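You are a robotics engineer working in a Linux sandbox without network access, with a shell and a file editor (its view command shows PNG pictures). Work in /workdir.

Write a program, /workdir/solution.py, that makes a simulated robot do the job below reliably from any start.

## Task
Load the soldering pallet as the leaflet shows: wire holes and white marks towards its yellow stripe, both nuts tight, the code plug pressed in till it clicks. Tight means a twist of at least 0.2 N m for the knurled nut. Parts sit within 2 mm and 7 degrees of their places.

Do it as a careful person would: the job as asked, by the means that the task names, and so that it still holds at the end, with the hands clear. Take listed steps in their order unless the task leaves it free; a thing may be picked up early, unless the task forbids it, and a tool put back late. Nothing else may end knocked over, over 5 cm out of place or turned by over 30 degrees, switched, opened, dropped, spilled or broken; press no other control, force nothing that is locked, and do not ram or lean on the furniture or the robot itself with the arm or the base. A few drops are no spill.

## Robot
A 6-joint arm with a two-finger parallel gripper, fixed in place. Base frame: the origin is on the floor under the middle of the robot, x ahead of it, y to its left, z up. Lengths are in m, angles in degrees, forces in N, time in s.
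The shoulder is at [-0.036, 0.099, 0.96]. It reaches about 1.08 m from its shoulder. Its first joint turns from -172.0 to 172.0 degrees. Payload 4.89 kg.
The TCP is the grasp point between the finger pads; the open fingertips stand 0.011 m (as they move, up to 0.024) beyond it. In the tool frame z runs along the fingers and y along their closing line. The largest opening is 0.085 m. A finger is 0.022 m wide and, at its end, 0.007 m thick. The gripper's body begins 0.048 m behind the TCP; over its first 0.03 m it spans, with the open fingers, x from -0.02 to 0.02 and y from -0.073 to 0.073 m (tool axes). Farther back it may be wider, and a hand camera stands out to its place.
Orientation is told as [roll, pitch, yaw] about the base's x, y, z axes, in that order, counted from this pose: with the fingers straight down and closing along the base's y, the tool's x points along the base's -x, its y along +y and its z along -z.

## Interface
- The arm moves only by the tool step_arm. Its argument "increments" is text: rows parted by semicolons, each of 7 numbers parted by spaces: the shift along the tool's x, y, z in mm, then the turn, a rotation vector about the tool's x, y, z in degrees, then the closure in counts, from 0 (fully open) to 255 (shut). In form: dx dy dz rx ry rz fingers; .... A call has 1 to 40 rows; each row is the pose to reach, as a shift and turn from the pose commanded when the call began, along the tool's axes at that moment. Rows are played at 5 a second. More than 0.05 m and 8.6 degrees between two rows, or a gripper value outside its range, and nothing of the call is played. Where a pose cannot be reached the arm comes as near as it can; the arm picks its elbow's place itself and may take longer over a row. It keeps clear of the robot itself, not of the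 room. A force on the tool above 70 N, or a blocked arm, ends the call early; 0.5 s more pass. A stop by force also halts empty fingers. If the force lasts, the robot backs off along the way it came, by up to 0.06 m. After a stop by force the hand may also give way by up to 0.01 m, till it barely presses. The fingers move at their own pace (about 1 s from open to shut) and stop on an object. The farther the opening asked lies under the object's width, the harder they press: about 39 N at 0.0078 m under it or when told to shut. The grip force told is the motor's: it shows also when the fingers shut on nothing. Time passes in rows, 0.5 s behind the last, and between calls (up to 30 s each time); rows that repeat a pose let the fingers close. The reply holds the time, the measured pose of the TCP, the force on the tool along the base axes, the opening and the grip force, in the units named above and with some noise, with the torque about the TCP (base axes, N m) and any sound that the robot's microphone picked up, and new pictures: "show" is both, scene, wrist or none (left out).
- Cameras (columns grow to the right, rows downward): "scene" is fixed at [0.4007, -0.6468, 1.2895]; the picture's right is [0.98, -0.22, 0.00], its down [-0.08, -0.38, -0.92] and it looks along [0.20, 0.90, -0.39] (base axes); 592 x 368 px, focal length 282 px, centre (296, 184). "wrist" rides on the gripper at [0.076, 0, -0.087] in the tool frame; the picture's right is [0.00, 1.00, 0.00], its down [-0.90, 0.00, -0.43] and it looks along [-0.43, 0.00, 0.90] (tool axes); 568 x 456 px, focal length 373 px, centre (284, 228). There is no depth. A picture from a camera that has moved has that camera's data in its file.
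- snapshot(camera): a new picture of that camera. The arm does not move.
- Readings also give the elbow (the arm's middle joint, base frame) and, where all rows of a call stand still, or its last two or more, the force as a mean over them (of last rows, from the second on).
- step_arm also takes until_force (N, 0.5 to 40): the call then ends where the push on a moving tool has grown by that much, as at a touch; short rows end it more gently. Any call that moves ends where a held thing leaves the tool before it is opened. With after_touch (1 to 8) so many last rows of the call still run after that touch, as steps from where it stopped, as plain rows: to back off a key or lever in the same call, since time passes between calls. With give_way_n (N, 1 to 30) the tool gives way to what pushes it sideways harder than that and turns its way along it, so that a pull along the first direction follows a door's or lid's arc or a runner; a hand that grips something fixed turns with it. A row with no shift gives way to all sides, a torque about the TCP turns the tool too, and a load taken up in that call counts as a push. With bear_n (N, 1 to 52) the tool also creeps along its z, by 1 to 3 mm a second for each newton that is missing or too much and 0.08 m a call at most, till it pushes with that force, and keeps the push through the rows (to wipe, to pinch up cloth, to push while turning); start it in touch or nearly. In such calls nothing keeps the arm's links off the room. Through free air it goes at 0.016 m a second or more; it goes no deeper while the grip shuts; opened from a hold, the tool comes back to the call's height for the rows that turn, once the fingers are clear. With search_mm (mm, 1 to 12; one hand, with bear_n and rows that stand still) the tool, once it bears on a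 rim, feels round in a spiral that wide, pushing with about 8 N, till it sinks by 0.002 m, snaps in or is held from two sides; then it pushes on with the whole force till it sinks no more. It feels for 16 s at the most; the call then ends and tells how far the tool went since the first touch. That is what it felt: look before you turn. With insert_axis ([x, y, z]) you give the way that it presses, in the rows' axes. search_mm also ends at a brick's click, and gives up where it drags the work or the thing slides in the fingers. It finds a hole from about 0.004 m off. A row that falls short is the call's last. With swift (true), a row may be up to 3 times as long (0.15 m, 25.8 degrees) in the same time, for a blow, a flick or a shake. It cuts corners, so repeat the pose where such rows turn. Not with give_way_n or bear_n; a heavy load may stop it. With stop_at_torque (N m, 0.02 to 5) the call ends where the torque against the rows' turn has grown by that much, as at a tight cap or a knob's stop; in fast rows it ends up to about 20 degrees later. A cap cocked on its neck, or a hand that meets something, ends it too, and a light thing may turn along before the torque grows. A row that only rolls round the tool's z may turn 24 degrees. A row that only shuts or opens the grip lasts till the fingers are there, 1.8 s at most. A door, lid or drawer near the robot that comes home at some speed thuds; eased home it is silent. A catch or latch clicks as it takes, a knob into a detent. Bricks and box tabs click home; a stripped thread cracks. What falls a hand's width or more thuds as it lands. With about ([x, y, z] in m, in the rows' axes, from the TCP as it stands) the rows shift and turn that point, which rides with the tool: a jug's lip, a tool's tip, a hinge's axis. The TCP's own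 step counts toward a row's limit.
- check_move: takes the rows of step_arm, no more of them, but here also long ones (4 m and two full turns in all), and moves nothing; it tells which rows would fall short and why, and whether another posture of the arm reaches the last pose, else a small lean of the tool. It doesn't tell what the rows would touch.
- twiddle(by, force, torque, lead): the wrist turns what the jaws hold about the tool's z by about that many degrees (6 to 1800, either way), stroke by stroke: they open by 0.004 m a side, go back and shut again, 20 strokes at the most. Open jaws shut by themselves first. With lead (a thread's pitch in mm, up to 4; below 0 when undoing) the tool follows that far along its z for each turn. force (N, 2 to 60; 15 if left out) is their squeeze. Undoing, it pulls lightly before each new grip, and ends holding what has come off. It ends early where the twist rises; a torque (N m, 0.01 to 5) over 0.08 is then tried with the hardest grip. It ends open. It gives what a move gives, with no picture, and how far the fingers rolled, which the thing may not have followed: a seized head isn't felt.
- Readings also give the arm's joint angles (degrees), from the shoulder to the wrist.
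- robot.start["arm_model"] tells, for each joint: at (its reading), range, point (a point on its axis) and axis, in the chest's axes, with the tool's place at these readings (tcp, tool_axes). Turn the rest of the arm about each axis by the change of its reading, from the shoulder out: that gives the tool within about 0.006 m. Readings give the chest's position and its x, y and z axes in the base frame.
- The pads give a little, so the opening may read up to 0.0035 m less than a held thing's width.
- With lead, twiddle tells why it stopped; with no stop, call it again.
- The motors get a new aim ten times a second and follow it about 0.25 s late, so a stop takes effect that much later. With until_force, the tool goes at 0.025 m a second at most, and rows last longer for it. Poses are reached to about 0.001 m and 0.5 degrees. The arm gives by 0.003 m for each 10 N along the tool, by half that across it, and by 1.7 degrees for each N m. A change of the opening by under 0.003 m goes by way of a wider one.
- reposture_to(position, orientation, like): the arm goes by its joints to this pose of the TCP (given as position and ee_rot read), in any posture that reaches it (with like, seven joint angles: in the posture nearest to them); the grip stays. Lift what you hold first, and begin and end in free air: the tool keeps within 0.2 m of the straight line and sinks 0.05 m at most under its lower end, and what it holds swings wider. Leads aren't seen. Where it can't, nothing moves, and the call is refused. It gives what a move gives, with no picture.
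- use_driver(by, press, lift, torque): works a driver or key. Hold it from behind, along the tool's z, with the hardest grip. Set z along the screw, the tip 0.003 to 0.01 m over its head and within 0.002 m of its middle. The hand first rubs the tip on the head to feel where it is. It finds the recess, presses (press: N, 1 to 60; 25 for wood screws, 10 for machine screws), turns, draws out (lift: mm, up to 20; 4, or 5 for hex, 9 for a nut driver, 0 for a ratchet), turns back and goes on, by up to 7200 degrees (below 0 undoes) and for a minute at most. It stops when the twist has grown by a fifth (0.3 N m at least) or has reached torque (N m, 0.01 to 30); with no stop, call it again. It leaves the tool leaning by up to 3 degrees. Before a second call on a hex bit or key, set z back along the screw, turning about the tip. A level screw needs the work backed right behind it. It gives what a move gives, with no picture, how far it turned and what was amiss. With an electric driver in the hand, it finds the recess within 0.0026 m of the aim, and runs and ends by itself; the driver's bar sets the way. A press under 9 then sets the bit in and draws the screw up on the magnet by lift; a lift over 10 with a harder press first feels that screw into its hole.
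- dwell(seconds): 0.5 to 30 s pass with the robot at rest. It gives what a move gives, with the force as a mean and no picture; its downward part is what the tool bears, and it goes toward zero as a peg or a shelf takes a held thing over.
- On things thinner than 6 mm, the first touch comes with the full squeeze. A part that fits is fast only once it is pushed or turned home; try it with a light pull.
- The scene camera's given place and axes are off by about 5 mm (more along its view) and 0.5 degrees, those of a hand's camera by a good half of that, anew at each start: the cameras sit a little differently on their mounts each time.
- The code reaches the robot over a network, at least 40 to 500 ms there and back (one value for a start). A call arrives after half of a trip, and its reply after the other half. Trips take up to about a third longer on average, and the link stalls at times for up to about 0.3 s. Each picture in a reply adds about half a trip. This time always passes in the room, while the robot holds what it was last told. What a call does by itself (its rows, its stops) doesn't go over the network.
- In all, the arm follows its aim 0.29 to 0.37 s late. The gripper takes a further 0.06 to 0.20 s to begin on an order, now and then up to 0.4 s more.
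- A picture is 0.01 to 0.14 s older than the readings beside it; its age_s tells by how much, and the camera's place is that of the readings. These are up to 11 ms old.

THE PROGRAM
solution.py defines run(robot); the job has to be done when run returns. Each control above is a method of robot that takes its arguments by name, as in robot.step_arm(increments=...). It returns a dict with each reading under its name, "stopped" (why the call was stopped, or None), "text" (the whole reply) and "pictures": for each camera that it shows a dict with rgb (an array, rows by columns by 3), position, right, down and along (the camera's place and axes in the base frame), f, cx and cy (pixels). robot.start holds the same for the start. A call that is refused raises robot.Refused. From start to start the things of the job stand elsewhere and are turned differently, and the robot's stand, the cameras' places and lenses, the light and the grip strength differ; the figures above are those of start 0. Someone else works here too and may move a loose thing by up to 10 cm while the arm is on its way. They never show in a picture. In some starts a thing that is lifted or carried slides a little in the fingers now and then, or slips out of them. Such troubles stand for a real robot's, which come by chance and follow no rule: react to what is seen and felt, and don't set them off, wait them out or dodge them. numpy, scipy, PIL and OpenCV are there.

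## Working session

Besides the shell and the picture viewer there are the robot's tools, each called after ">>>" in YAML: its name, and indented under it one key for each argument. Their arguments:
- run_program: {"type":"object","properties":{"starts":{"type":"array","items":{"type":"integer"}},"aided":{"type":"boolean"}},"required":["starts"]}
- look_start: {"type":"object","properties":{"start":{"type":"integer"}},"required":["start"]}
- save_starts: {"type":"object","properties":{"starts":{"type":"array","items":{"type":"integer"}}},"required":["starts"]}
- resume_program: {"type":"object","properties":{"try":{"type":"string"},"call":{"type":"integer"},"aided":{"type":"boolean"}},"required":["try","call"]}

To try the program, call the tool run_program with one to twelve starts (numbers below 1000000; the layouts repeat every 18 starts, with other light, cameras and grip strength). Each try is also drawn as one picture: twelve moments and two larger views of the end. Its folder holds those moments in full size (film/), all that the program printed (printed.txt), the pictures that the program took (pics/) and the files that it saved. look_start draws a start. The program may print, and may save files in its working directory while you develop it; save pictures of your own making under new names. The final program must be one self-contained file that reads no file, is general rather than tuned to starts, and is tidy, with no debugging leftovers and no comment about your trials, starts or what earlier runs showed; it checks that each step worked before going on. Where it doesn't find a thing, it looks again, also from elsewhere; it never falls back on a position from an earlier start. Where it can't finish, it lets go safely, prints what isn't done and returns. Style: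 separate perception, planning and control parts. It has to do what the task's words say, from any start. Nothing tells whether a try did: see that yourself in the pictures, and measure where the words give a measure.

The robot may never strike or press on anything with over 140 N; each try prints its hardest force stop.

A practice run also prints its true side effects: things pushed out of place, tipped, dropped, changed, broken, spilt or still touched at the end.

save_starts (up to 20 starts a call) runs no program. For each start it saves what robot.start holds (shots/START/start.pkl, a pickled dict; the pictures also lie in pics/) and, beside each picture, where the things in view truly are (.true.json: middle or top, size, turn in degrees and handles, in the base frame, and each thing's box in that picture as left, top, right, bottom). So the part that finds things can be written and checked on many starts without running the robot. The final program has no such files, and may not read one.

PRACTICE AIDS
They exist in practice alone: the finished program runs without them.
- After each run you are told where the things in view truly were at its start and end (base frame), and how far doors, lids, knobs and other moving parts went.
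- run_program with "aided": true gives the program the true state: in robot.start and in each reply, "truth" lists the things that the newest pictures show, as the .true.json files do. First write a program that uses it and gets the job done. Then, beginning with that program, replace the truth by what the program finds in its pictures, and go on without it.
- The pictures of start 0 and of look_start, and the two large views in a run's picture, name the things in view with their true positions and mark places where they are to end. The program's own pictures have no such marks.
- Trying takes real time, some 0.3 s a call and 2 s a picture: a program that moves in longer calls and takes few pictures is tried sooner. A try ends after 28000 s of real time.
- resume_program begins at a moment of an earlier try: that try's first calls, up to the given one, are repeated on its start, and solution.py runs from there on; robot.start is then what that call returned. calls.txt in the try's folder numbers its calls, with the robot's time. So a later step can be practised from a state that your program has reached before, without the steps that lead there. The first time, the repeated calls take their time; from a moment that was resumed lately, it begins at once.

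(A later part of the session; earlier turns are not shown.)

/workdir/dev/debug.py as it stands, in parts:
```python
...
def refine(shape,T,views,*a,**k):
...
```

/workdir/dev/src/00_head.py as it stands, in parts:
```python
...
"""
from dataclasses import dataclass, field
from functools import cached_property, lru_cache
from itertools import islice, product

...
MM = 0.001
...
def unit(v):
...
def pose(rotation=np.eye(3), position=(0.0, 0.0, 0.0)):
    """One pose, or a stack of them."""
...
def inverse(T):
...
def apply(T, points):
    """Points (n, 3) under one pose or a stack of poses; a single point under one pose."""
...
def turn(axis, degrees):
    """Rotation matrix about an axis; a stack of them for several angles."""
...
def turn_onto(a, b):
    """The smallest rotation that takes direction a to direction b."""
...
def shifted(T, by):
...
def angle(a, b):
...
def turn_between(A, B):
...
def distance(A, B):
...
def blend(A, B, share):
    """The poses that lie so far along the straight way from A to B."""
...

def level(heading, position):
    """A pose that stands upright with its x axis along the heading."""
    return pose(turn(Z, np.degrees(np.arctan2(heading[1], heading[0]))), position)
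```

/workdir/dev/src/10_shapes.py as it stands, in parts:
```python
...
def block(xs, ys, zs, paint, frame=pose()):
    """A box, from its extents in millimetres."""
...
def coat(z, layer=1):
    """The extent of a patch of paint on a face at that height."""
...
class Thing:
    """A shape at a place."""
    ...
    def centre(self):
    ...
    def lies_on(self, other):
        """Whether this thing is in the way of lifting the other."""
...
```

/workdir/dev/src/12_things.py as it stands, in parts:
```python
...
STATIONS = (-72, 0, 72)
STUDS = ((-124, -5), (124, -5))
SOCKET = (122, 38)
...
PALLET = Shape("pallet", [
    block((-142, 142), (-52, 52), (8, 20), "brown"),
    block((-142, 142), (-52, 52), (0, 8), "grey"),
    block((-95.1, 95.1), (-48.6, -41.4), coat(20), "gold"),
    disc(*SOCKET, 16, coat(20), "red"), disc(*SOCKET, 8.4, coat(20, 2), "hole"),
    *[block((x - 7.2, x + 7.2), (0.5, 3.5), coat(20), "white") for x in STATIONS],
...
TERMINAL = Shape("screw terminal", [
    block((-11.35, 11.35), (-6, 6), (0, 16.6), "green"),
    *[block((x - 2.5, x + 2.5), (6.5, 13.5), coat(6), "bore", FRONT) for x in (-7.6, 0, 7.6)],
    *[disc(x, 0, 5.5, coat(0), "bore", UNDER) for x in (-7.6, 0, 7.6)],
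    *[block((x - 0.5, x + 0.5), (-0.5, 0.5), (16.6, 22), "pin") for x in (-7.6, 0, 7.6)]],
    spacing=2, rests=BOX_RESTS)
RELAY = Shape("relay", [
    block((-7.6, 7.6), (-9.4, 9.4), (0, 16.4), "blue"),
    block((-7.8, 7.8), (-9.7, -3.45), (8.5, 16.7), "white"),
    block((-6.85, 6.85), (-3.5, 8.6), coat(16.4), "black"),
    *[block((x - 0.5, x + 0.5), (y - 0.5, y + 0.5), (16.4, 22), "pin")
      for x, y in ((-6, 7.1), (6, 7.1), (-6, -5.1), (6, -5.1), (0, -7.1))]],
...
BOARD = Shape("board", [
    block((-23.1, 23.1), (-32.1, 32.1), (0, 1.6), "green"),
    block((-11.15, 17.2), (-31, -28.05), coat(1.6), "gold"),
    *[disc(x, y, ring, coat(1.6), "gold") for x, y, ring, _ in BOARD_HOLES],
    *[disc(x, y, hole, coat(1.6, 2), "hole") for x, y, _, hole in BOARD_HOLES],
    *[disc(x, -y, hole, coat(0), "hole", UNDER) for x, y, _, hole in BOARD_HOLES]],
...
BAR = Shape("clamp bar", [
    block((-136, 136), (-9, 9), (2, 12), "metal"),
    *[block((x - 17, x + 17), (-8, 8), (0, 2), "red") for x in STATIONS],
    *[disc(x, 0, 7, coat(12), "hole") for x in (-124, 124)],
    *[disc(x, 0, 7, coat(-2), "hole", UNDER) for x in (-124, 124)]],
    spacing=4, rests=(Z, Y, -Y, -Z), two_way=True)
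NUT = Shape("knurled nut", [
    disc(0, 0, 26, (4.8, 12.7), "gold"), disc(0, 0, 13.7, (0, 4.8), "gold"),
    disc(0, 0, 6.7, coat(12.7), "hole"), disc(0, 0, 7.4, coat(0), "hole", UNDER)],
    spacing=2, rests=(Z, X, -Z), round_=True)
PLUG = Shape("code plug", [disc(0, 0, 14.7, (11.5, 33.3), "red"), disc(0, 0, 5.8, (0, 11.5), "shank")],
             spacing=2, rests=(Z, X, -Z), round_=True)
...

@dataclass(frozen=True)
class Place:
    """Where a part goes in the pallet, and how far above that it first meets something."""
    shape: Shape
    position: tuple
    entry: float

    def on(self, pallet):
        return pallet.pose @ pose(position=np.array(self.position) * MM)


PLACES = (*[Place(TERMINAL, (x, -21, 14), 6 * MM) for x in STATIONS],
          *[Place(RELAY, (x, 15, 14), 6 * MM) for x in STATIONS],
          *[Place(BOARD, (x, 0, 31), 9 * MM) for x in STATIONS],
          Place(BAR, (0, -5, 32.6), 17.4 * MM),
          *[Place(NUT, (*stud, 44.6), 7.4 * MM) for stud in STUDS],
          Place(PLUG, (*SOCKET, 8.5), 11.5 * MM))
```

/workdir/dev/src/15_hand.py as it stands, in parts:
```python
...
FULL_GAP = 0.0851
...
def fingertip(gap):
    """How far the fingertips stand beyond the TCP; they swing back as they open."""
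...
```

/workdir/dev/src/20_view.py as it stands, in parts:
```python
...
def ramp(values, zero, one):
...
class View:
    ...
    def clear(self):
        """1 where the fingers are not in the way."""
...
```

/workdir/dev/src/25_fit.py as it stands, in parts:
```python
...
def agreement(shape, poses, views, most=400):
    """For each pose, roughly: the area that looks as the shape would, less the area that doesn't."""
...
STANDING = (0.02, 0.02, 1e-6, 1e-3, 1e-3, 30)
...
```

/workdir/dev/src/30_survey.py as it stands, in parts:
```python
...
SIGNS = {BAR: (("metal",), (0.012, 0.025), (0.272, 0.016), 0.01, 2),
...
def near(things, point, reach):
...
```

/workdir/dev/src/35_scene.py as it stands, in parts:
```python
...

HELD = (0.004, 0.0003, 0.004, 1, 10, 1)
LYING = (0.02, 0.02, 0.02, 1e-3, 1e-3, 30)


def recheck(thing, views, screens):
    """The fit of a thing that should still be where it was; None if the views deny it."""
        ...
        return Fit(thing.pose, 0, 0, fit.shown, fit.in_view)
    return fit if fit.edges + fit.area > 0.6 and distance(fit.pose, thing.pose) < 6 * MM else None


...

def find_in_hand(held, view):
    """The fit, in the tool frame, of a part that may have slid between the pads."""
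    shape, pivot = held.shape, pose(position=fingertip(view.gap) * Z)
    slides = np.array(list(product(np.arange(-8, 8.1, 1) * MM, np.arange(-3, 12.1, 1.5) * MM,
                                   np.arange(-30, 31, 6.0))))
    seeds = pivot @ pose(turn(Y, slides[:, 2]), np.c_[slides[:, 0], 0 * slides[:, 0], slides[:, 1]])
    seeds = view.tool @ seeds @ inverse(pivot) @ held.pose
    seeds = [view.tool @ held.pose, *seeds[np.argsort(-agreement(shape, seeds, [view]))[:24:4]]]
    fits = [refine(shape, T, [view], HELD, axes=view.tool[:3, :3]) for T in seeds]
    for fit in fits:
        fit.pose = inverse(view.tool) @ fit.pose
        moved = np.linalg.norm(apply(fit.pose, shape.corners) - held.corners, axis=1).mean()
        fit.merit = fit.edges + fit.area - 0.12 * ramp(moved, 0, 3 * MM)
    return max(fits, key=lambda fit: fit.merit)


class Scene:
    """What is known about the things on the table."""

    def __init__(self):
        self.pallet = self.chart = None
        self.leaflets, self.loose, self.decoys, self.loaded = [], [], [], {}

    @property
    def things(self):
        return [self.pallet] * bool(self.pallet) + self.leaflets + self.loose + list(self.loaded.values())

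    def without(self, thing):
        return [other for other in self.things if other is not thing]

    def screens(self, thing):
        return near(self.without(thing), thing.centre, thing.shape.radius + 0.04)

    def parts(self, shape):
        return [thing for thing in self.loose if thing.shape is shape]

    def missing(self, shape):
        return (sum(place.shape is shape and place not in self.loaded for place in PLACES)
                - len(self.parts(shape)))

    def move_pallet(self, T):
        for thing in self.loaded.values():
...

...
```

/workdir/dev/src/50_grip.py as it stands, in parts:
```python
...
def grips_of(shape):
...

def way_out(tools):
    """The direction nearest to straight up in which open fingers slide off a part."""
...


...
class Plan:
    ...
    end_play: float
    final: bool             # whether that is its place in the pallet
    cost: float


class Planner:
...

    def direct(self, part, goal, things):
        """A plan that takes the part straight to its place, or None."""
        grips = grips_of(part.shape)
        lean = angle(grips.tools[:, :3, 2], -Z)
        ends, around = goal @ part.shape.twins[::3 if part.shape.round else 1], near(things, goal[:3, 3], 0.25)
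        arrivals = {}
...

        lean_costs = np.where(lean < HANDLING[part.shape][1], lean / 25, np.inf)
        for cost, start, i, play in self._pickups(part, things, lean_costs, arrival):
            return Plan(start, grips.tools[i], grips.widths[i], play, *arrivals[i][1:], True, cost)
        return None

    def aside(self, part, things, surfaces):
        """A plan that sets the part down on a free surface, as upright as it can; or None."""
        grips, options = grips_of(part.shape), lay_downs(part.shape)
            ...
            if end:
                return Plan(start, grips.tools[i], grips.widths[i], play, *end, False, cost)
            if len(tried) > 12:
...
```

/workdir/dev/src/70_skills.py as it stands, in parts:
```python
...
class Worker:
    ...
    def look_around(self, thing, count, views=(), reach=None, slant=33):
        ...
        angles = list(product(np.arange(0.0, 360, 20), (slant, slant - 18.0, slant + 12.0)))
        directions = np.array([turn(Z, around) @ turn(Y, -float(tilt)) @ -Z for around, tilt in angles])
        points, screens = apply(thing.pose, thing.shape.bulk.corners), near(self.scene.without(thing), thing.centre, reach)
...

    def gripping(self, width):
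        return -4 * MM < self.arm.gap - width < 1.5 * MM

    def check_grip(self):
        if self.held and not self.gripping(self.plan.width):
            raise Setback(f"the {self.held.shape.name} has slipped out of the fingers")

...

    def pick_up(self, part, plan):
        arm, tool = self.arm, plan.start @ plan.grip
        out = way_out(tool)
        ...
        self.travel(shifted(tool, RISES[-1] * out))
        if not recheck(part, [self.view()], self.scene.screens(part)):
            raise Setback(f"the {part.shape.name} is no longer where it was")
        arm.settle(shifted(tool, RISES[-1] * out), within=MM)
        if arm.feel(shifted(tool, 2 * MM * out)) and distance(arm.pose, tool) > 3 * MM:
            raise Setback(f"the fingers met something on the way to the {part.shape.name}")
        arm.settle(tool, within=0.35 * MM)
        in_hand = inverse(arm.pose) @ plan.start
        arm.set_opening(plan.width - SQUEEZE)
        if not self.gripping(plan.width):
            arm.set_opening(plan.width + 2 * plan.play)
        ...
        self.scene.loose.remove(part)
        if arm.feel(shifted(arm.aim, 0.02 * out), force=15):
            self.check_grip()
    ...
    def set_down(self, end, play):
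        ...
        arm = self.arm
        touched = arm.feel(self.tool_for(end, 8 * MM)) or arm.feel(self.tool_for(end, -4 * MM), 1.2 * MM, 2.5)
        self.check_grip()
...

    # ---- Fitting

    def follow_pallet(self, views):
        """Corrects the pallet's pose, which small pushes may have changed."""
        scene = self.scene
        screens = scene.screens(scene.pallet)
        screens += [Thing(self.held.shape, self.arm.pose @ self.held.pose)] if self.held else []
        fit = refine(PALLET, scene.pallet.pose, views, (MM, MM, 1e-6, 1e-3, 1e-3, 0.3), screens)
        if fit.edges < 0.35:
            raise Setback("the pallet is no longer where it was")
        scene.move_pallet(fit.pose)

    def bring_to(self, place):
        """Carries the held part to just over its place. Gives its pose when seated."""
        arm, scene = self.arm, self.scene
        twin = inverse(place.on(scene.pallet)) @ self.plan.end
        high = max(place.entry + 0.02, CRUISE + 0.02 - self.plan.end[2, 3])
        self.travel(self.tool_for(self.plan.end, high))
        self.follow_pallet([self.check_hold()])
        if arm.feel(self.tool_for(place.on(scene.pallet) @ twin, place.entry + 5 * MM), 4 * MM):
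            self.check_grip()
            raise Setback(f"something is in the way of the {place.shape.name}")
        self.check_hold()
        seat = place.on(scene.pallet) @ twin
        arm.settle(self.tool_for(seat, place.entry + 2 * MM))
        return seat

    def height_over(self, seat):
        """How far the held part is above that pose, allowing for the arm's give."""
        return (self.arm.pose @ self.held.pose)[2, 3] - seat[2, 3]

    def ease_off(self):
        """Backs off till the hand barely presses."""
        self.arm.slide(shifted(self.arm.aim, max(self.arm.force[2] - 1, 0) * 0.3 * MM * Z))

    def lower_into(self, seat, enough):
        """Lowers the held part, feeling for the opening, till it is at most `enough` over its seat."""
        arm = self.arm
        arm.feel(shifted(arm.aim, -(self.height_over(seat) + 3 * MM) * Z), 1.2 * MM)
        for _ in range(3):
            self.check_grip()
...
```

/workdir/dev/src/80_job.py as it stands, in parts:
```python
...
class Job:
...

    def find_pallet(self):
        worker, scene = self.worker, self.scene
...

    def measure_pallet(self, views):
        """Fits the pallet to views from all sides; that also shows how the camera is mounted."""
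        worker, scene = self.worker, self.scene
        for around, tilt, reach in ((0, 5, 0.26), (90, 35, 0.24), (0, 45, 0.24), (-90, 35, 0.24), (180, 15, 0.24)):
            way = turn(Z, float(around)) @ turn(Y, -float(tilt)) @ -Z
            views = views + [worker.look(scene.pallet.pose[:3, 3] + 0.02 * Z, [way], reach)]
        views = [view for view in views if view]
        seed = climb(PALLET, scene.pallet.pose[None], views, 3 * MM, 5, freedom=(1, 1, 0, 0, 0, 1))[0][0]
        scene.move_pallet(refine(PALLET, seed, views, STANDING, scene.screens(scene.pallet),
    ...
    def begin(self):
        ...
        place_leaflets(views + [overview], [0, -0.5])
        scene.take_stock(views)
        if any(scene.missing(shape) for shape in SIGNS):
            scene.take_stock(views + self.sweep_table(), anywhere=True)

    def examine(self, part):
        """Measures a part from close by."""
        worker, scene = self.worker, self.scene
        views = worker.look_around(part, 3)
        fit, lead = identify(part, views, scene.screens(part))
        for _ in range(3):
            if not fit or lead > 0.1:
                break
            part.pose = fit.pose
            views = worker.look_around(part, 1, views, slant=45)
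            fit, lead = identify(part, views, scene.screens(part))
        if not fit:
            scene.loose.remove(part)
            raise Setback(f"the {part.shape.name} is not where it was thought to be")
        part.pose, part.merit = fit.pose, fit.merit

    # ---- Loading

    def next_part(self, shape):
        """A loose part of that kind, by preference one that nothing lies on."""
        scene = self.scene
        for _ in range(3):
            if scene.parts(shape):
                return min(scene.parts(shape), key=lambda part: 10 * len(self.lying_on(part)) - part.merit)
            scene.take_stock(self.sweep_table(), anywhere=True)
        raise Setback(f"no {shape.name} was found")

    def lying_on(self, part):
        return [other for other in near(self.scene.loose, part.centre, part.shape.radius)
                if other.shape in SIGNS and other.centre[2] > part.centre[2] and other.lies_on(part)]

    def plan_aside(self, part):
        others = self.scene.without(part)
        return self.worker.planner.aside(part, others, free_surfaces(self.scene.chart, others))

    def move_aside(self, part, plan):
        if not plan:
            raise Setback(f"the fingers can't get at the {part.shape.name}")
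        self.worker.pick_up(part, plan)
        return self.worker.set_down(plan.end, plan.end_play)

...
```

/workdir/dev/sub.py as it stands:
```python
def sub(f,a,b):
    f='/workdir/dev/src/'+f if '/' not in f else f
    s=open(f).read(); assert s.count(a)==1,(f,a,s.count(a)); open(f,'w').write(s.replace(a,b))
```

```bash
cd /workdir && python3 - <<'E'
import sys; sys.path.insert(0,'dev')
from sub import sub
sub('12_things.py','''    block((-7.6, 7.6), (-9.4, 9.4), (0, 16.4), "blue"),
    block((-7.8, 7.8), (-9.7, -3.45), (8.5, 16.7), "white"),
    block((-6.85, 6.85), (-3.5, 8.6), coat(16.4), "black"),
    *[block((x - 0.5, x + 0.5), (y - 0.5, y + 0.5), (16.4, 22), "pin")''','''    block((-7.6, 7.6), (-9.4, 9.4), (0, 16.8), "blue"),
    block((-7.8, 7.8), (-9.7, -3.45), (8.9, 17.1), "white"),
    block((-6.85, 6.85), (-3.5, 8.6), coat(16.8), "black"),
    *[block((x - 0.5, x + 0.5), (y - 0.5, y + 0.5), (16.8, 22), "pin")''')
s=open('dev/src/12_things.py').read()
i=s.index('@dataclass(frozen=True)\nclass Place')
s=s[:i]+'''@dataclass(frozen=True)
class Place:
    """Where a part goes in the pallet, and how far above that it first meets something."""
    shape: Shape
    position: tuple
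    entry: float

    def on(self, pallet):
        return pallet.pose @ pose(position=np.array(self.position) * MM)

    def takes(self, T, pallet):
        """Whether a part at that pose is in this place; a nut or the plug need not be fast yet."""
        x, y, z = (inverse(self.on(pallet)) @ T)[:3, 3]
        highest = self.entry - 0.5 * MM if self.shape.round else 2 * MM
        return (np.hypot(x, y) < 2 * MM and -3 * MM < z < highest
                and self.shape.turn_between(T, self.on(pallet)) < (10 if self.shape.round else 6))


TERMINAL_PLACES = tuple(Place(TERMINAL, (x, -21, 14), 6 * MM) for x in STATIONS)
RELAY_PLACES = tuple(Place(RELAY, (x, 15, 14), 6 * MM) for x in STATIONS)
BOARD_PLACES = tuple(Place(BOARD, (x, 0, 31), 9 * MM) for x in STATIONS)
BAR_PLACE = Place(BAR, (0, -5, 32.6), 17.4 * MM)
NUT_PLACES = tuple(Place(NUT, (*stud, 44.6), 7.4 * MM) for stud in STUDS)
PLUG_PLACE = Place(PLUG, (*SOCKET, 8.5), 11.5 * MM)
PLACES = (*TERMINAL_PLACES, *RELAY_PLACES, *BOARD_PLACES, BAR_PLACE, *NUT_PLACES, PLUG_PLACE)


'''
open('dev/src/12_things.py','w').write(s)

s=open('dev/src/35_scene.py').read()
i=s.index('def find_in_hand'); j=s.index('class Scene')
s=s[:i]+'''def find_in_hand(held, view):
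    """The fit, in the tool frame, of a part that may have slid between the pads.

    One view hardly shows how far off the part is. So the part is taken to have slid straight
    down, unless another slide looks clearly better."""
    shape, tool = held.shape, view.tool

    def best(seeds, count, spread, axes):
        seeds = [held.pose, *seeds[np.argsort(-agreement(shape, tool @ seeds, [view]))[:4 * count:4]]]
        fits = [refine(shape, tool @ T, [view], spread, axes=axes) for T in seeds]
        for fit in fits:
            fit.pose = inverse(tool) @ fit.pose
            moved = np.linalg.norm(apply(fit.pose, shape.corners) - held.corners, axis=1).mean()
            fit.merit = fit.edges + fit.area - 0.12 * ramp(moved, 0, 3 * MM)
        return max(fits, key=lambda fit: fit.merit)

    down = unit(-tool[2, :3] * [1, 0, 1])
    sunk = best(shifted(held.pose, np.arange(-3, 16, 0.5)[:, None] * MM * down), 2,
                SUNK if shape.radius < 0.03 else SUNK_OR_SWUNG, tool[:3, :3] @ turn_onto(Z, down))
    if sunk.edges > 0.75:
        return sunk
    pivot = pose(position=fingertip(view.gap) * Z)
    slides = np.array(list(product(np.arange(-8, 8.1, 1) * MM, [0], np.arange(-3, 12.1, 1.5) * MM,
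                                   np.arange(-42, 43, 6.0))))
    seeds = pivot @ pose(turn(Y, slides[:, 3]), slides[:, :3]) @ inverse(pivot) @ held.pose
    slid = best(seeds, 6, SLID, tool[:3, :3])
    return slid if slid.merit > sunk.merit + 0.35 else sunk


def seen_in_place(place, pallet, views, screens):
    """The fit of a part that the views show in its place, the right way round; else None."""
    shape, goal = place.shape, place.on(pallet)
    if len(views) == 1:
        fit = refine(shape, goal, views, STANDING, screens)
        return fit if fit.edges > 0.55 and fit.in_view > 0.2 and distance(fit.pose, goal) < 1.3 * MM else None
    guesses = [goal]
    if shape.round:
        guesses += [shifted(goal, share * place.entry * Z) for share in (0.3, 0.6)]
    elif len(shape.twins) == 1:
        guesses.append(goal @ pose(turn(Z, 180.0)))
    fits = [refine(shape, T, views, screens=screens) for T in guesses]
    fit = max(fits, key=lambda fit: fit.edges + fit.area)
    return fit if fit.edges > 0.4 and place.takes(fit.pose, pallet) else None


'''+s[j:]
s=s.replace('''HELD = (0.004, 0.0003, 0.004, 1, 10, 1)
''','''# How far a fit may move a part: along three axes in metres, and about them in degrees.
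SUNK = (0.0001, 0.0003, 0.004, 0.05, 0.05, 0.3)
SUNK_OR_SWUNG = (0.0003, 0.0003, 0.004, 0.5, 10, 1)
SLID = (0.004, 0.0003, 0.004, 1, 10, 1)
''')
s=s.replace('''def recheck(thing, views, screens):''','''def recheck(thing, views, screens, within=6 * MM):''').replace('''    return fit if fit.edges + fit.area > 0.6 and distance(fit.pose, thing.pose) < 6 * MM else None''','''    moved = np.linalg.norm(apply(fit.pose, thing.shape.middle) - thing.centre)
    return fit if fit.edges + fit.area > 0.6 and moved < within else None''')
open('dev/src/35_scene.py','w').write(s)

sub('50_grip.py','''        lean_costs = np.where(lean < HANDLING[part.shape][1], lean / 25, np.inf)
''','''        lean_costs = np.where(lean < HANDLING[part.shape][1], lean / 25, np.inf)
        if part.shape is NUT:
            lean_costs[np.linalg.norm(grips.tools[:, :2, 3], axis=1) > 0.5 * MM] = np.inf
''')
E
cat > dev/src/60_arm.py <<'E'
# ======================================================================================
# Control
# ======================================================================================

class Setback(Exception):
    """A step didn't work out; looking again and trying again may help."""


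class Arm:
    """Turns poses into rows, and keeps track of the commanded and the measured pose."""

    def __init__(self, robot):
        self.robot = robot
        self._read(robot.start)
        self.aim = self.pose.copy()
        self.opening = self.gap

    def _read(self, reply):
        self.reply = reply
        rotation = Rotation.from_euler("xyz", reply["ee_rot"], degrees=True).as_matrix()
        self.pose = pose(rotation @ np.diag([-1.0, 1.0, -1.0]), reply["position"])
        self.gap = reply["finger_gap"]
        self.force = np.array(reply.get("mean force", reply["wrist_force"]))

    def _call(self, control, **arguments):
        try:
            self._read(getattr(self.robot, control)(**arguments))
        except self.robot.Refused as refusal:
            raise Setback(f"the robot refused a move ({refusal})") from None

    def _rows(self, poses):
        counts = int(np.clip(round(255 * (1 - self.opening / FULL_GAP)), 0, 255))
        steps = inverse(self.aim) @ np.asarray(poses)
        numbers = np.c_[steps[:, :3, 3] / MM,
                        Rotation.from_matrix(steps[:, :3, :3]).as_rotvec(degrees=True)]
        return "; ".join(" ".join(f"{v:.3f}" for v in row) + f" {counts}" for row in numbers)

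    def play(self, poses, **options):
        """Runs through the poses. False if the robot stopped or fell short."""
        poses = np.asarray(poses)
        for first in range(0, len(poses), 40):
            rows = poses[first:first + 40]
            self._call("step_arm", increments=self._rows(rows), **options)
            if (self.reply["stopped"] or "bear_n" in options or distance(self.pose, rows[-1]) > 0.005
                    or turn_between(self.pose, rows[-1]) > 2):
                self.aim = self.pose.copy()
                return False
            self.aim = rows[-1].copy()
        return True

    def slide(self, goal, step=0.02, spin=6.0, **options):
        """Moves in a straight line, in rows of the given length and turn."""
        count = int(np.ceil(max(distance(self.aim, goal) / step, turn_between(self.aim, goal) / spin, 1)))
        return self.play(blend(self.aim, goal, np.arange(1, count + 1) / count), **options)

    def feel(self, goal, step=3 * MM, force=4.0):
        """Moves slowly in a straight line. True if something was met on the way."""
        return not self.slide(goal, step, until_force=force)

    def settle(self, goal, within=0.3 * MM):
        """Takes out what is left between the measured pose and the goal, in free air."""
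        for _ in range(3):
            if distance(self.pose, goal) < within and turn_between(self.pose, goal) < 0.3:
                break
            self.aim = self.pose.copy()
            if not self.slide(goal, 0.01):
                break
        self.aim = self.pose.copy()

    def bear(self, force, **options):
        """Pushes straight down with that force."""
        self.play([self.aim] * 4, bear_n=force, insert_axis=list(-self.aim[2, :3]), **options)

    def ease_off(self):
        """Backs off upwards till the hand barely presses."""
        self.slide(shifted(self.aim, max(self.force[2] - 1, 0) * 0.3 * MM * Z))

    def twiddle(self, **options):
        self._call("twiddle", **options)
        self.aim, self.opening = self.pose.copy(), self.gap

    def set_opening(self, opening):
        self.opening = float(np.clip(opening, 0, FULL_GAP))
        self.play([self.aim])

    def picture(self):
        self.play([self.aim], show="wrist")
        return self.reply["pictures"]["wrist"]


E
python3 - <<'E'
import sys; sys.path.insert(0,'/workdir/dev')
from sub import sub
s=open('/workdir/dev/src/70_skills.py').read()
i=s.index('    # ---- Fitting')
s=s[:i]+'''    # ---- Fitting

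    def follow_pallet(self, views):
        """Corrects the pallet's pose, which small pushes may have changed."""
        scene = self.scene
        screens = scene.screens(scene.pallet)
        screens += [Thing(self.held.shape, self.arm.pose @ self.held.pose)] if self.held else []
        fit = refine(PALLET, scene.pallet.pose, views, (MM, MM, 1e-6, 1e-3, 1e-3, 0.3), screens)
        if fit.edges < 0.35:
            raise Setback("the pallet is no longer where it was")
        if len(views) > 1 or distance(fit.pose, scene.pallet.pose) > 0.6 * MM:
            scene.move_pallet(fit.pose)

    def bring_to(self, place):
        """Carries the held part to just over its place. Gives its pose when seated."""
        arm, scene = self.arm, self.scene
        twin = inverse(self.plan.pallet) @ self.plan.end
        high = max(place.entry + 0.02, CRUISE + 0.02 - self.plan.end[2, 3])
        self.travel(self.tool_for(scene.pallet.pose @ twin, high))
        self.follow_pallet([self.check_hold()])
        seat = scene.pallet.pose @ twin
        if place.shape is NUT and angle(self.held.pose[:3, 2], -Z) > 3:
            raise Setback("the nut has turned in the fingers")
        if arm.feel(self.tool_for(seat, place.entry + 5 * MM), 4 * MM):
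            self.check_grip()
            raise Setback(f"something is in the way of the {place.shape.name}")
        self.check_hold()
        arm.settle(self.tool_for(seat, place.entry + 3 * MM))
        return seat

    def height_over(self, seat):
        """How far the held part is above that pose."""
        return (self.arm.pose @ self.held.pose)[2, 3] - seat[2, 3]

    def touch_down(self, seat):
        """Lowers the held part till it meets something. Gives its height over the seat."""
        self.arm.feel(shifted(self.arm.aim, -(self.height_over(seat) + 3 * MM) * Z), 1.2 * MM)
        self.check_grip()
        return self.height_over(seat)

    def lower_into(self, place, seat):
        """Lowers the held part, feeling for the opening. True if it went in."""
        first = self.touch_down(seat)
        enough = max(2 * MM, first - 0.6 * place.entry)
        for _ in range(2):
            if self.height_over(seat) > enough:
                self.arm.bear(10, search_mm=4)
                self.arm.ease_off()
                self.check_grip()
        return self.height_over(seat) < enough + 0.8 * MM

    def start_nut(self, place, seat):
        """Sets the held nut on its stud and runs it down, but leaves it loose."""
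        self.touch_down(seat)
        self.arm.bear(8, search_mm=3)
        self.arm.ease_off()
        self.check_grip()
        self.arm.twiddle(by=1080, force=20, lead=1.0)
        return True

    def press_in(self, place, seat):
        """Presses the held plug into its socket."""
        self.touch_down(seat)
        self.arm.bear(25, search_mm=3)
        self.arm.ease_off()
        return self.height_over(seat) < 0.6 * place.entry

    def fit(self, place):
        """Puts the held part into its place and lets go. Gives the part."""
        insert = {NUT: self.start_nut, PLUG: self.press_in}.get(place.shape, self.lower_into)
        for _ in range(2):
            if insert(place, self.bring_to(place)):
                part = self.let_go(7 * MM if place.shape is NUT else self.plan.end_play)
                self.rise()
                return part
            self.arm.slide(shifted(self.arm.aim, 0.025 * Z), 0.006)
        raise Setback(f"the {place.shape.name} doesn't go in")

    def reach_nut(self, nut):
        """Puts the open fingers round a nut that is on its stud."""
        arm = self.arm
        plan = self.planner.around_nut(nut, self.scene.without(nut))
        if not plan:
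            raise Setback("the fingers can't get at the nut")
        tool = plan.start @ plan.grip
        arm.opening = plan.width + 2 * plan.play
        self.travel(shifted(tool, RISES[-1] * Z))
        before = self.scene.pallet.pose
        self.follow_pallet([self.view()])
        self.reach_down(self.scene.pallet.pose @ inverse(before) @ tool, nut)

    def tighten(self, nut):
        """Turns a nut till it is tight. Gives how far the fingers rolled."""
        self.reach_nut(nut)
        rolled = 0.0
        for _ in range(5):
            self.arm.twiddle(by=1800, force=30, torque=0.3, lead=1.0)
            rolled += self.arm.reply["fingers rolled"]
            if self.arm.reply["stopped"]:
                break
        tight = "torque asked for" in str(self.arm.reply["stopped"])
        self.rise()
        if not tight:
            raise Setback("the nut doesn't get tight")
        return rolled


'''
open('/workdir/dev/src/70_skills.py','w').write(s)
sub('70_skills.py','''    def pick_up(self, part, plan):
''','''    def reach_down(self, tool, part):
        """Lowers the open fingers round a part, ready to stop at a touch."""
        arm, out = self.arm, way_out(tool)
        arm.settle(shifted(tool, RISES[-1] * out), within=MM)
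        if arm.feel(shifted(tool, 2 * MM * out), 4 * MM) and distance(arm.pose, tool) > 3 * MM:
            raise Setback(f"the fingers met something on the way to the {part.shape.name}")
        arm.settle(tool, within=0.35 * MM)

    def pick_up(self, part, plan):
''')
sub('70_skills.py','''self.scene.screens(part)):
            raise Setback(f"the {part.shape.name} is no longer where it was")
        arm.settle(shifted(tool, RISES[-1] * out), within=MM)
        if arm.feel(shifted(tool, 2 * MM * out)) and distance(arm.pose, tool) > 3 * MM:
            raise Setback(f"the fingers met something on the way to the {part.shape.name}")
        arm.settle(tool, within=0.35 * MM)
''','''self.scene.screens(part), 2.5 * MM):
            raise Setback(f"the {part.shape.name} is no longer where it was")
        self.reach_down(tool, part)
''')
sub('70_skills.py','force=15):','force=7):')
sub('50_grip.py','''    final: bool             # whether that is its place in the pallet
    cost: float
''','''    pallet: np.ndarray      # the pallet's pose, if that is the part's place in it; else None
    cost: float
''')
sub('50_grip.py','''    def direct(self, part, goal, things):
        """A plan that takes the part straight to its place, or None."""
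        grips = grips_of(part.shape)
        lean = angle(grips.tools[:, :3, 2], -Z)
''','''    def direct(self, part, place, pallet, things):
        """A plan that takes the part straight to its place, or None."""
        grips, goal = grips_of(part.shape), place.on(pallet)
''')
sub('50_grip.py','''        lean_costs = np.where(lean < HANDLING[part.shape][1], lean / 25, np.inf)
        if part.shape is NUT:
            lean_costs[np.linalg.norm(grips.tools[:, :2, 3], axis=1) > 0.5 * MM] = np.inf
        for cost, start, i, play in self._pickups(part, things, lean_costs, arrival):
            return Plan(start, grips.tools[i], grips.widths[i], play, *arrivals[i][1:], True, cost)
        return None
''','''        for cost, start, i, play in self._pickups(part, things, fitting_costs(part.shape), arrival):
            return Plan(start, grips.tools[i], grips.widths[i], play, *arrivals[i][1:], pallet.pose, cost)
        return None

    def around_nut(self, nut, things):
        """A plan that grips a nut where it is, so as to turn it; or None."""
        grips = grips_of(NUT)
        for cost, start, i, play in self._pickups(nut, things, fitting_costs(NUT)):
            return Plan(start, grips.tools[i], grips.widths[i], play, start, play, None, cost)
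        return None
''')
sub('50_grip.py','play, *end, False, cost)','play, *end, None, cost)')
sub('50_grip.py','''def way_out(tools):''','''def fitting_costs(shape):
    """How poorly each grip suits putting the part into its place. A nut is held on its axis."""
    tools = grips_of(shape).tools
    lean = angle(tools[:, :3, 2], -Z)
    centred = (np.linalg.norm(tools[:, :2, 3], axis=1) < 0.5 * MM) | (shape is not NUT)
    return np.where(centred & (lean < HANDLING[shape][1]), lean / 25, np.inf)


def way_out(tools):''')
E
sed -n 1,60p dev/t_plan.py
```

```text
from lib import *
import pickle
cal=pickle.load(open('/workdir/data/cal.pkl','rb'))
SH={s.name:s for s in (PALLET,LEAFLET,BAR,BOARD,NUT,TERMINAL,RELAY,PLUG)+FURNISHINGS}
PLACES={TERMINAL:[(x,-21,14) for x in STATIONS],RELAY:[(x,15,14) for x in STATIONS],BOARD:[(x,0,31) for x in STATIONS],BAR:[(0,-5,32.6)],NUT:[(*s,44.6) for s in STUDS],PLUG:[(*SOCKET,9)]}
def desc(p,sh):
    t=p.start@p.grip; e=p.end@p.grip; tip=apply(p.grip,fingertip(p.width)*Z)*1000
    return '%s c%.1f w%.0f tip(%.0f,%.0f,%.1f) tilt%.0f>%.0f play%.0f/%.0f'%('D' if p.final else 'A%.0f@%.0f'%(angle(p.end[:3,2],Z),(apply(p.end,sh.corners)[:,2].min()-TABLE)*1000),p.cost,p.width*1000,*tip,angle(t[:3,2],-Z),angle(e[:3,2],-Z),p.play*1000,p.end_play*1000)
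def rested(sh,T):
    ups=sh.rests; 
    if sh.round and 75<angle(T[:3,2],Z)<105: return T
    up=Z if angle(T[:3,2],Z)<75 else ups[np.argmin(angle(ups@T[:3,:3].T,Z))]
    R=turn_onto(T[:3,:3]@up,Z)@T[:3,:3]; T2=pose(R,apply(T,sh.middle))@pose(position=-sh.middle)
    T2[2,3]+=apply(T,sh.corners)[:,2].min()-apply(T2,sh.corners)[:,2].min(); return T2
if __name__=='__main__':
  for sh in HANDLING:
    t0=time.time(); g=grips_of(sh); t1=time.time(); o=lay_downs(sh); print(sh.name,len(g.costs),[int(np.isfinite(c).sum()) for _,c,_ in o],'%.1f %.1f'%(t1-t0,time.time()-t1))
  for s in [int(a) for a in sys.argv[1:]] or SETS:
    d=dataset(s); cam,V=views_of(d); cam.mount=cal[s][0]; P=cal[s][1]
    chart=Chart([V[n] for n in V if n.startswith('surv')],P[:2,3]+[-.3,-.56],P[:2,3]+[.2,.4])
    things=[Thing(SH[n],T) for n,T in pickle.load(open('/workdir/data/world_%d.pkl'%s,'rb'))]
    pl=Planner(Mover(Kinematics(d['start'])),[]); T0=time.time(); print('---',s,s%18)
    for sh,places in PLACES.items():
        for part,place in zip([t for t in things if t.shape is sh],places):
            t0=time.time(); goal=P@pose(position=np.array(place)*MM); msg=[]; tilt=angle(part.pose[:3,2],Z)
            for o in things:
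                if o.shape in PLACES and o.lies_on(part):
                    rest=[t for t in things if t is not o]; p=pl.aside(o,rest,free_surfaces(chart,rest)); msg.append('[%s %s]'%(o.shape.name,p and desc(p,o.shape)))
                    if p: o.pose=rested(o.shape,p.end)
            for k in range(4):
                rest=[t for t in things if t is not part]
                p=pl.direct(part,goal,rest)
                if p is None or p.cost>3.5 and k<2:
                    if p: msg.append('(%.1f)'%p.cost)
                    p=pl.aside(part,rest,free_surfaces(chart,rest)) or p
                if p is None: msg.append('NONE'); break
                msg.append(desc(p,sh)); part.pose=goal if p.final else rested(sh,p.end)
                if p.final: break
            if len(msg)>1 or not p or p.cost>2 or time.time()-t0>5 or len(sys.argv)==2: print(' ',sh.name.split()[-1],'t%.0f'%tilt,' | '.join(msg),'%.1fs'%(time.time()-t0),flush=True)
```

```bash
cd /workdir && python3 - <<'E'
import sys; sys.path.insert(0,'dev')
from sub import sub
s=open('dev/src/80_job.py').read()
a=s.index('    def find_pallet'); b=s.index('    def examine')
middle=s[a:b]
new='''# ======================================================================================
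# The job
# ======================================================================================

# The pallet is inspected after each stage, before the next one covers it.
STAGES = (TERMINAL_PLACES + RELAY_PLACES, BOARD_PLACES, (BAR_PLACE,), NUT_PLACES, (PLUG_PLACE,))


class Job:
    """Goes through the leaflet's steps, and starts a step anew when it goes wrong."""

    def __init__(self, robot):
        self.scene = Scene()
        self.worker = Worker(robot, self.scene)
        self.surveys = 0
        self.focus = None           # where the hand last worked
        self.uninspected = set()    # places that were filled after the last inspection
        self.nuts_tight = False

    # ---- Looking the table over

'''+middle+'''    def examine(self, part):
        """Measures a part from close by."""
        worker, scene = self.worker, self.scene
        self.focus = part.centre
        views = worker.look_around(part, 3)
        fit, lead = identify(part, views, scene.screens(part))
        for _ in range(3):
            if not fit or lead > 0.1:
                break
            part.pose = fit.pose
            views = worker.look_around(part, 1, views, slant=45)
            fit, lead = identify(part, views, scene.screens(part))
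        if not fit:
            scene.loose.remove(part)
            scene.decoys.append(part)
            raise Setback(f"the {part.shape.name} is not where it was thought to be")
        part.pose, part.merit = fit.pose, fit.merit

    def inspect(self, places):
        """Looks at the pallet from three sides. Parts that don't sit right count as loose again."""
        scene, views = self.scene, self.view_pallet(PALLET_VIEWS[1:4])
        self.worker.follow_pallet(views)
        for place in places:
            part = scene.loaded[place]
            fit = seen_in_place(place, scene.pallet, views, scene.screens(part))
            scene.unload(place)
            if fit:
                part.pose = fit.pose
                scene.load(place, part)
        self.uninspected.clear()

    # ---- Loading

    def next_part(self, place):
        """A loose part for the place: one that lies there already, else one that nothing lies on."""
        scene = self.scene
        for _ in range(3):
            parts = scene.parts(place.shape)
            if parts:
                there = scene.lying_on(Thing(place.shape, place.on(scene.pallet)))
                return min(parts, key=lambda part: (part not in there, len(scene.lying_on(part)), -part.merit))
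            scene.take_stock(self.sweep_table(), anywhere=True)
            scene.decoys.clear()
        raise Setback(f"no {place.shape.name} was found")

    def plan_aside(self, part):
        others = self.scene.without(part)
        return self.worker.planner.aside(part, others, free_surfaces(self.scene.chart, others))

    def move_aside(self, part, plan):
        if not plan:
            raise Setback(f"the fingers can't get at the {part.shape.name}")
        self.worker.pick_up(part, plan)
        return self.worker.set_down(plan.end, plan.end_play)

    def load(self, place):
        """Brings a part into its place, setting it down between if it lies awkwardly."""
        worker, scene = self.worker, self.scene
        part = self.next_part(place)
        for moves in range(5):
            self.examine(part)
            if place.takes(part.pose, scene.pallet):
                return scene.load(place, part)
            in_the_way = scene.lying_on(part) + scene.lying_on(Thing(place.shape, place.on(scene.pallet)))
            other = next((other for other in in_the_way if other is not part), None)
            if other:
                self.examine(other)
                self.move_aside(other, self.plan_aside(other))
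                continue
            plan = worker.planner.direct(part, place, scene.pallet, scene.without(part))
            if not plan or plan.cost > 3.0 + moves:
                plan = self.plan_aside(part) or plan
            if not plan or plan.pallet is None:
                part = self.move_aside(part, plan)
                continue
            worker.pick_up(part, plan)
            self.focus = place.on(scene.pallet)[:3, 3]
            self.uninspected.add(place)
            part = worker.fit(place)
            if seen_in_place(place, scene.pallet, [worker.view()], scene.screens(part)):
                return scene.load(place, part)
        raise Setback(f"the {place.shape.name} can't be brought into its place")

    def tighten_nuts(self):
        """Tightens the nuts by turns, so that the bar stays level, till one no longer gives."""
        self.uninspected.update(NUT_PLACES)
        for count, place in enumerate(NUT_PLACES[::-1] * 3):
            nut = self.scene.loaded[place]
            self.focus = nut.centre
            rolled = self.worker.tighten(nut)
            nut.pose = place.on(self.scene.pallet)
            if count > 1 and rolled < 90:
                self.nuts_tight = True
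                return
        raise Setback("the nuts keep giving")

    # ---- Going on after a setback

    def free_hand(self):
        """Takes the hand up, and sets down what it holds."""
        worker, scene = self.worker, self.scene
        if worker.held and not worker.holding():
            self.focus, worker.held = worker.arm.pose[:3, 3], None
        worker.rise()
        if worker.held:
            part = Thing(worker.held.shape, worker.arm.pose @ worker.held.pose)
            grip = inverse(worker.held.pose)
            up = min(part.shape.rests, key=lambda up: angle(up, -grip[:3, 2]))
            end = worker.planner.berth(part, grip, worker.plan.width, up, scene.things,
                                       free_surfaces(scene.chart, scene.things))
            self.focus = worker.set_down(*(end or (worker.plan.start, worker.plan.play))).centre

    def recover(self):
        """Frees the hand, and looks what has changed."""
        scene = self.scene
        self.free_hand()
        if scene.chart:
            views = self.view_pallet(PALLET_VIEWS[:1])
            if not recheck(scene.pallet, views, scene.screens(scene.pallet), 2 * MM):
                self.measure_pallet([self.find_pallet()])
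            scene.take_stock(self.sweep_around(self.focus), anywhere=True)

    def next_step(self):
        """The first step that is still to be done, or None."""
        if not self.scene.chart:
            return self.begin
        for places in STAGES:
            for place in places:
                if place not in self.scene.loaded:
                    return partial(self.load, place)
            if self.uninspected.intersection(places):
                return partial(self.inspect, places)
            if places is NUT_PLACES and not self.nuts_tight:
                return self.tighten_nuts
        return None

    def work(self):
        """Takes step after step, till the job is done or too many have gone wrong in a row."""
        setbacks = 0
        for _ in range(80):
            try:
                if setbacks:
                    self.recover()
                step = self.next_step()
                if not step:
                    return
                step()
                setbacks = 0
            except Setback as setback:
                print(f"Setback: {setback}.")
                setbacks += 1
                if setbacks > 6:
                    return

    def left_to_do(self):
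        left = [f"a {place.shape.name} is not in its place" for place in PLACES if place not in self.scene.loaded]
        return left + ["the nuts are not tight"] * (not self.nuts_tight)

    def run(self):
        try:
            self.work()
        finally:
            with suppress(Setback):
                self.free_hand()
            left = self.left_to_do()
            print(f"Not done: {'; '.join(left)}." if left else "The pallet is loaded.")


def run(robot):
    Job(robot).run()
'''
open('dev/src/80_job.py','w').write(new)
sub('80_job.py','''    def measure_pallet(self, views):
        """Fits the pallet to views from all sides; that also shows how the camera is mounted."""
        worker, scene = self.worker, self.scene
        for around, tilt, reach in ((0, 5, 0.26), (90, 35, 0.24), (0, 45, 0.24), (-90, 35, 0.24), (180, 15, 0.24)):
            way = turn(Z, float(around)) @ turn(Y, -float(tilt)) @ -Z
            views = views + [worker.look(scene.pallet.pose[:3, 3] + 0.02 * Z, [way], reach)]
        views = [view for view in views if view]
''','''    def view_pallet(self, angles):
        views = [self.worker.look(self.scene.pallet.pose[:3, 3] + 0.02 * Z,
                                  [looking(around + aside, tilt) for aside in (0, 15, -15)], 0.24, costs=[0, 60, 60])
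                 for around, tilt in angles]
        if not any(views):
            raise Setback("the pallet can't be looked at")
        return [view for view in views if view]

    def measure_pallet(self, views):
        """Fits the pallet to views from all sides; that also shows how the camera is mounted."""
        scene, views = self.scene, views + self.view_pallet(PALLET_VIEWS)
''')
sub('80_job.py','''(BAR_PLACE,), NUT_PLACES, (PLUG_PLACE,))
''','''(BAR_PLACE,), NUT_PLACES, (PLUG_PLACE,))
PALLET_VIEWS = ((0, 5), (90, 35), (0, 45), (-90, 35), (180, 15))    # headings and slants
''')
sub('80_job.py','''        scene.take_stock(views)
        if any''','''        self.focus = middle
        scene.take_stock(views)
        if any''')
sub('00_head.py','''from dataclasses import dataclass, field
from functools import cached_property, lru_cache
''','''from contextlib import suppress
from dataclasses import dataclass, field
from functools import cached_property, lru_cache, partial
''')
sub('00_head.py','''def level(heading, position):
    """A pose that stands upright with its x axis along the heading."""
    return pose(turn(Z, np.degrees(np.arctan2(heading[1], heading[0]))), position)
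''','''def looking(heading, slant):
    """The direction that leans by `slant` from straight down, towards that heading."""
    return turn(Z, float(heading)) @ turn(Y, -float(slant)) @ -Z
''')
sub('70_skills.py','''np.array([turn(Z, around) @ turn(Y, -float(tilt)) @ -Z for around, tilt in angles])''','''np.array([looking(around, tilt) for around, tilt in angles])''')
sub('70_skills.py','''    def gripping(self, width):
        return -4 * MM < self.arm.gap - width < 1.5 * MM

    def check_grip(self):
        if self.held and not self.gripping(self.plan.width):
''','''    def holding(self):
        return self.arm.gap > self.plan.width - SQUEEZE / 2

    def check_grip(self):
        if self.held and not self.holding():
''')
sub('70_skills.py','''        if not self.gripping(plan.width):''','''        if not -SQUEEZE / 2 < arm.gap - plan.width < 1.5 * MM:''')
sub('70_skills.py','''self.tool_for(end, -4 * MM), 1.2 * MM, 2.5)''','''self.tool_for(end, -8 * MM), 1.2 * MM, 2.5)''')
sub('35_scene.py','''    def move_pallet(self, T):''','''    def lying_on(self, thing):
        """The loose parts that lie on a thing, or in its place."""
        return [other for other in near(self.loose, thing.centre, thing.shape.radius)
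                if other.shape in SIGNS and other.centre[2] > thing.centre[2] - 2 * MM and other.lies_on(thing)]

    def load(self, place, part):
        """Notes a part as being in its place. A nut or the plug keeps the height that it has."""
        goal = place.on(self.pallet)
        part.pose = shifted(goal, place.shape.round * (part.pose[2, 3] - goal[2, 3]) * Z)
        self.loose.remove(part)
        self.loaded[place] = part

    def unload(self, place):
        self.loose.append(self.loaded.pop(place))

    def move_pallet(self, T):''')
E
grep -n "level(" dev/src/*.py | head; grep -n "lies_on" -A6 dev/src/10_shapes.py | head -20
```

```text
185:    def lies_on(self, other):
186-        """Whether this thing is in the way of lifting the other."""
187-        spots = other.shape.spots
188-        hidden = self.hides(apply(other.pose, spots.points), other.centre + 5 * Z)
189-        upward = np.maximum(spots.normals @ other.pose[2, :3], 0) * spots.areas
190-        return self is not other and upward @ hidden > 25 * MM ** 2
191-
```

```bash
cd /workdir && python3 - <<'E'
import sys; sys.path.insert(0,'dev')
from sub import sub
sub('80_job.py','''            if place.takes(part.pose, scene.pallet):
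                return scene.load(place, part)
''','''            for some in PLACES:
                if some.shape is part.shape and some not in scene.loaded and some.takes(part.pose, scene.pallet):
                    return scene.load(some, part)
''')
E
cd dev; python3 - <<'E'
import pickle,numpy as np
for s in list(range(20))+[33,36,1015]:
    d=pickle.load(open('/workdir/shots/%d/start.pkl'%s,'rb'))
    print(s,s%18,d['position'],d['chest position'],np.round(d['pictures']['scene']['position'],2),round(d['pictures']['wrist']['f']))
print(d.keys())
E
```

```text
0 0 [0.3314, 0.4515, 1.0182] [-0.0001, -0.0, 0.96] [ 0.4  -0.65  1.29] 373
1 1 [0.4369, -0.1301, 1.0717] [-0.0, -0.0001, 0.96] [0.05 0.65 1.45] 373
2 2 [0.5498, 0.1078, 1.0222] [0.0, -0.0, 0.9598] [ 0.22 -0.65  1.45] 373
3 3 [0.4244, 0.2038, 1.0023] [-0.0001, 0.0001, 0.9601] [0.4  0.5  1.45] 373
4 4 [0.1991, 0.4607, 1.0425] [-0.0, 0.0001, 0.96] [ 0.4  -0.65  1.29] 373
5 5 [0.4921, -0.0618, 1.002] [0.0, -0.0001, 0.96] [0.05 0.65 1.29] 373
6 6 [0.0685, 0.541, 0.9918] [0.0001, -0.0001, 0.96] [ 0.05 -0.65  1.29] 373
7 7 [0.3696, 0.2686, 1.0206] [-0.0001, -0.0, 0.96] [0.4  0.5  1.45] 373
8 8 [0.1317, 0.6201, 0.9846] [0.0002, -0.0001, 0.9601] [ 0.4  -0.5   1.45] 373
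9 9 [0.5679, -0.0066, 1.0649] [0.0, -0.0001, 0.96] [ 0.22 -0.5   1.45] 373
10 10 [0.3704, 0.2779, 1.0362] [0.0002, -0.0001, 0.9599] [ 0.05 -0.5   1.29] 373
11 11 [0.3237, 0.5142, 0.9852] [-0.0001, 0.0002, 0.96] [ 0.05 -0.5   1.45] 373
12 12 [0.5409, 0.1473, 1.0138] [-0.0001, 0.0001, 0.96] [ 0.05 -0.65  1.29] 373
13 13 [0.5692, 0.2691, 1.0446] [-0.0001, 0.0, 0.96] [0.05 0.5  1.45] 373
14 14 [0.2089, 0.5774, 1.0841] [0.0, -0.0, 0.9601] [ 0.4  -0.65  1.45] 373
15 15 [0.5059, 0.1212, 1.0721] [-0.0001, 0.0002, 0.9599] [ 0.22 -0.65  1.45] 373
16 16 [0.5918, -0.1042, 0.9816] [-0.0003, 0.0002, 0.9602] [0.22 0.65 1.29] 373
17 17 [0.5498, 0.1079, 0.9991] [-0.0001, -0.0, 0.96] [0.4  0.5  1.45] 373
18 0 [0.4582, 0.2106, 1.0108] [-0.0002, -0.0001, 0.9599] [ 0.22 -0.5   1.29] 373
19 1 [0.4531, 0.2822, 1.0631] [0.0002, -0.0001, 0.9599] [ 0.05 -0.65  1.45] 373
33 15 [0.5451, 0.13, 1.0435] [0.0001, 0.0001, 0.9601] [ 0.05 -0.65  1.45] 373
36 0 [0.2891, 0.3804, 1.0079] [-0.0001, 0.0, 0.96] [ 0.05 -0.65  1.45] 373
1015 7 [0.2771, 0.4936, 1.0486] [-0.0001, 0.0002, 0.9599] [ 0.22 -0.65  1.29] 373
dict_keys(['stopped', 'text', 'clock', 'position', 'ee_rot', 'wrist_force', 'wrist_torque', 'finger_gap', 'grip_force', 'joint angles', 'elbow', 'chest position', 'chest axes', 'pictures', 'arm_model'])
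```

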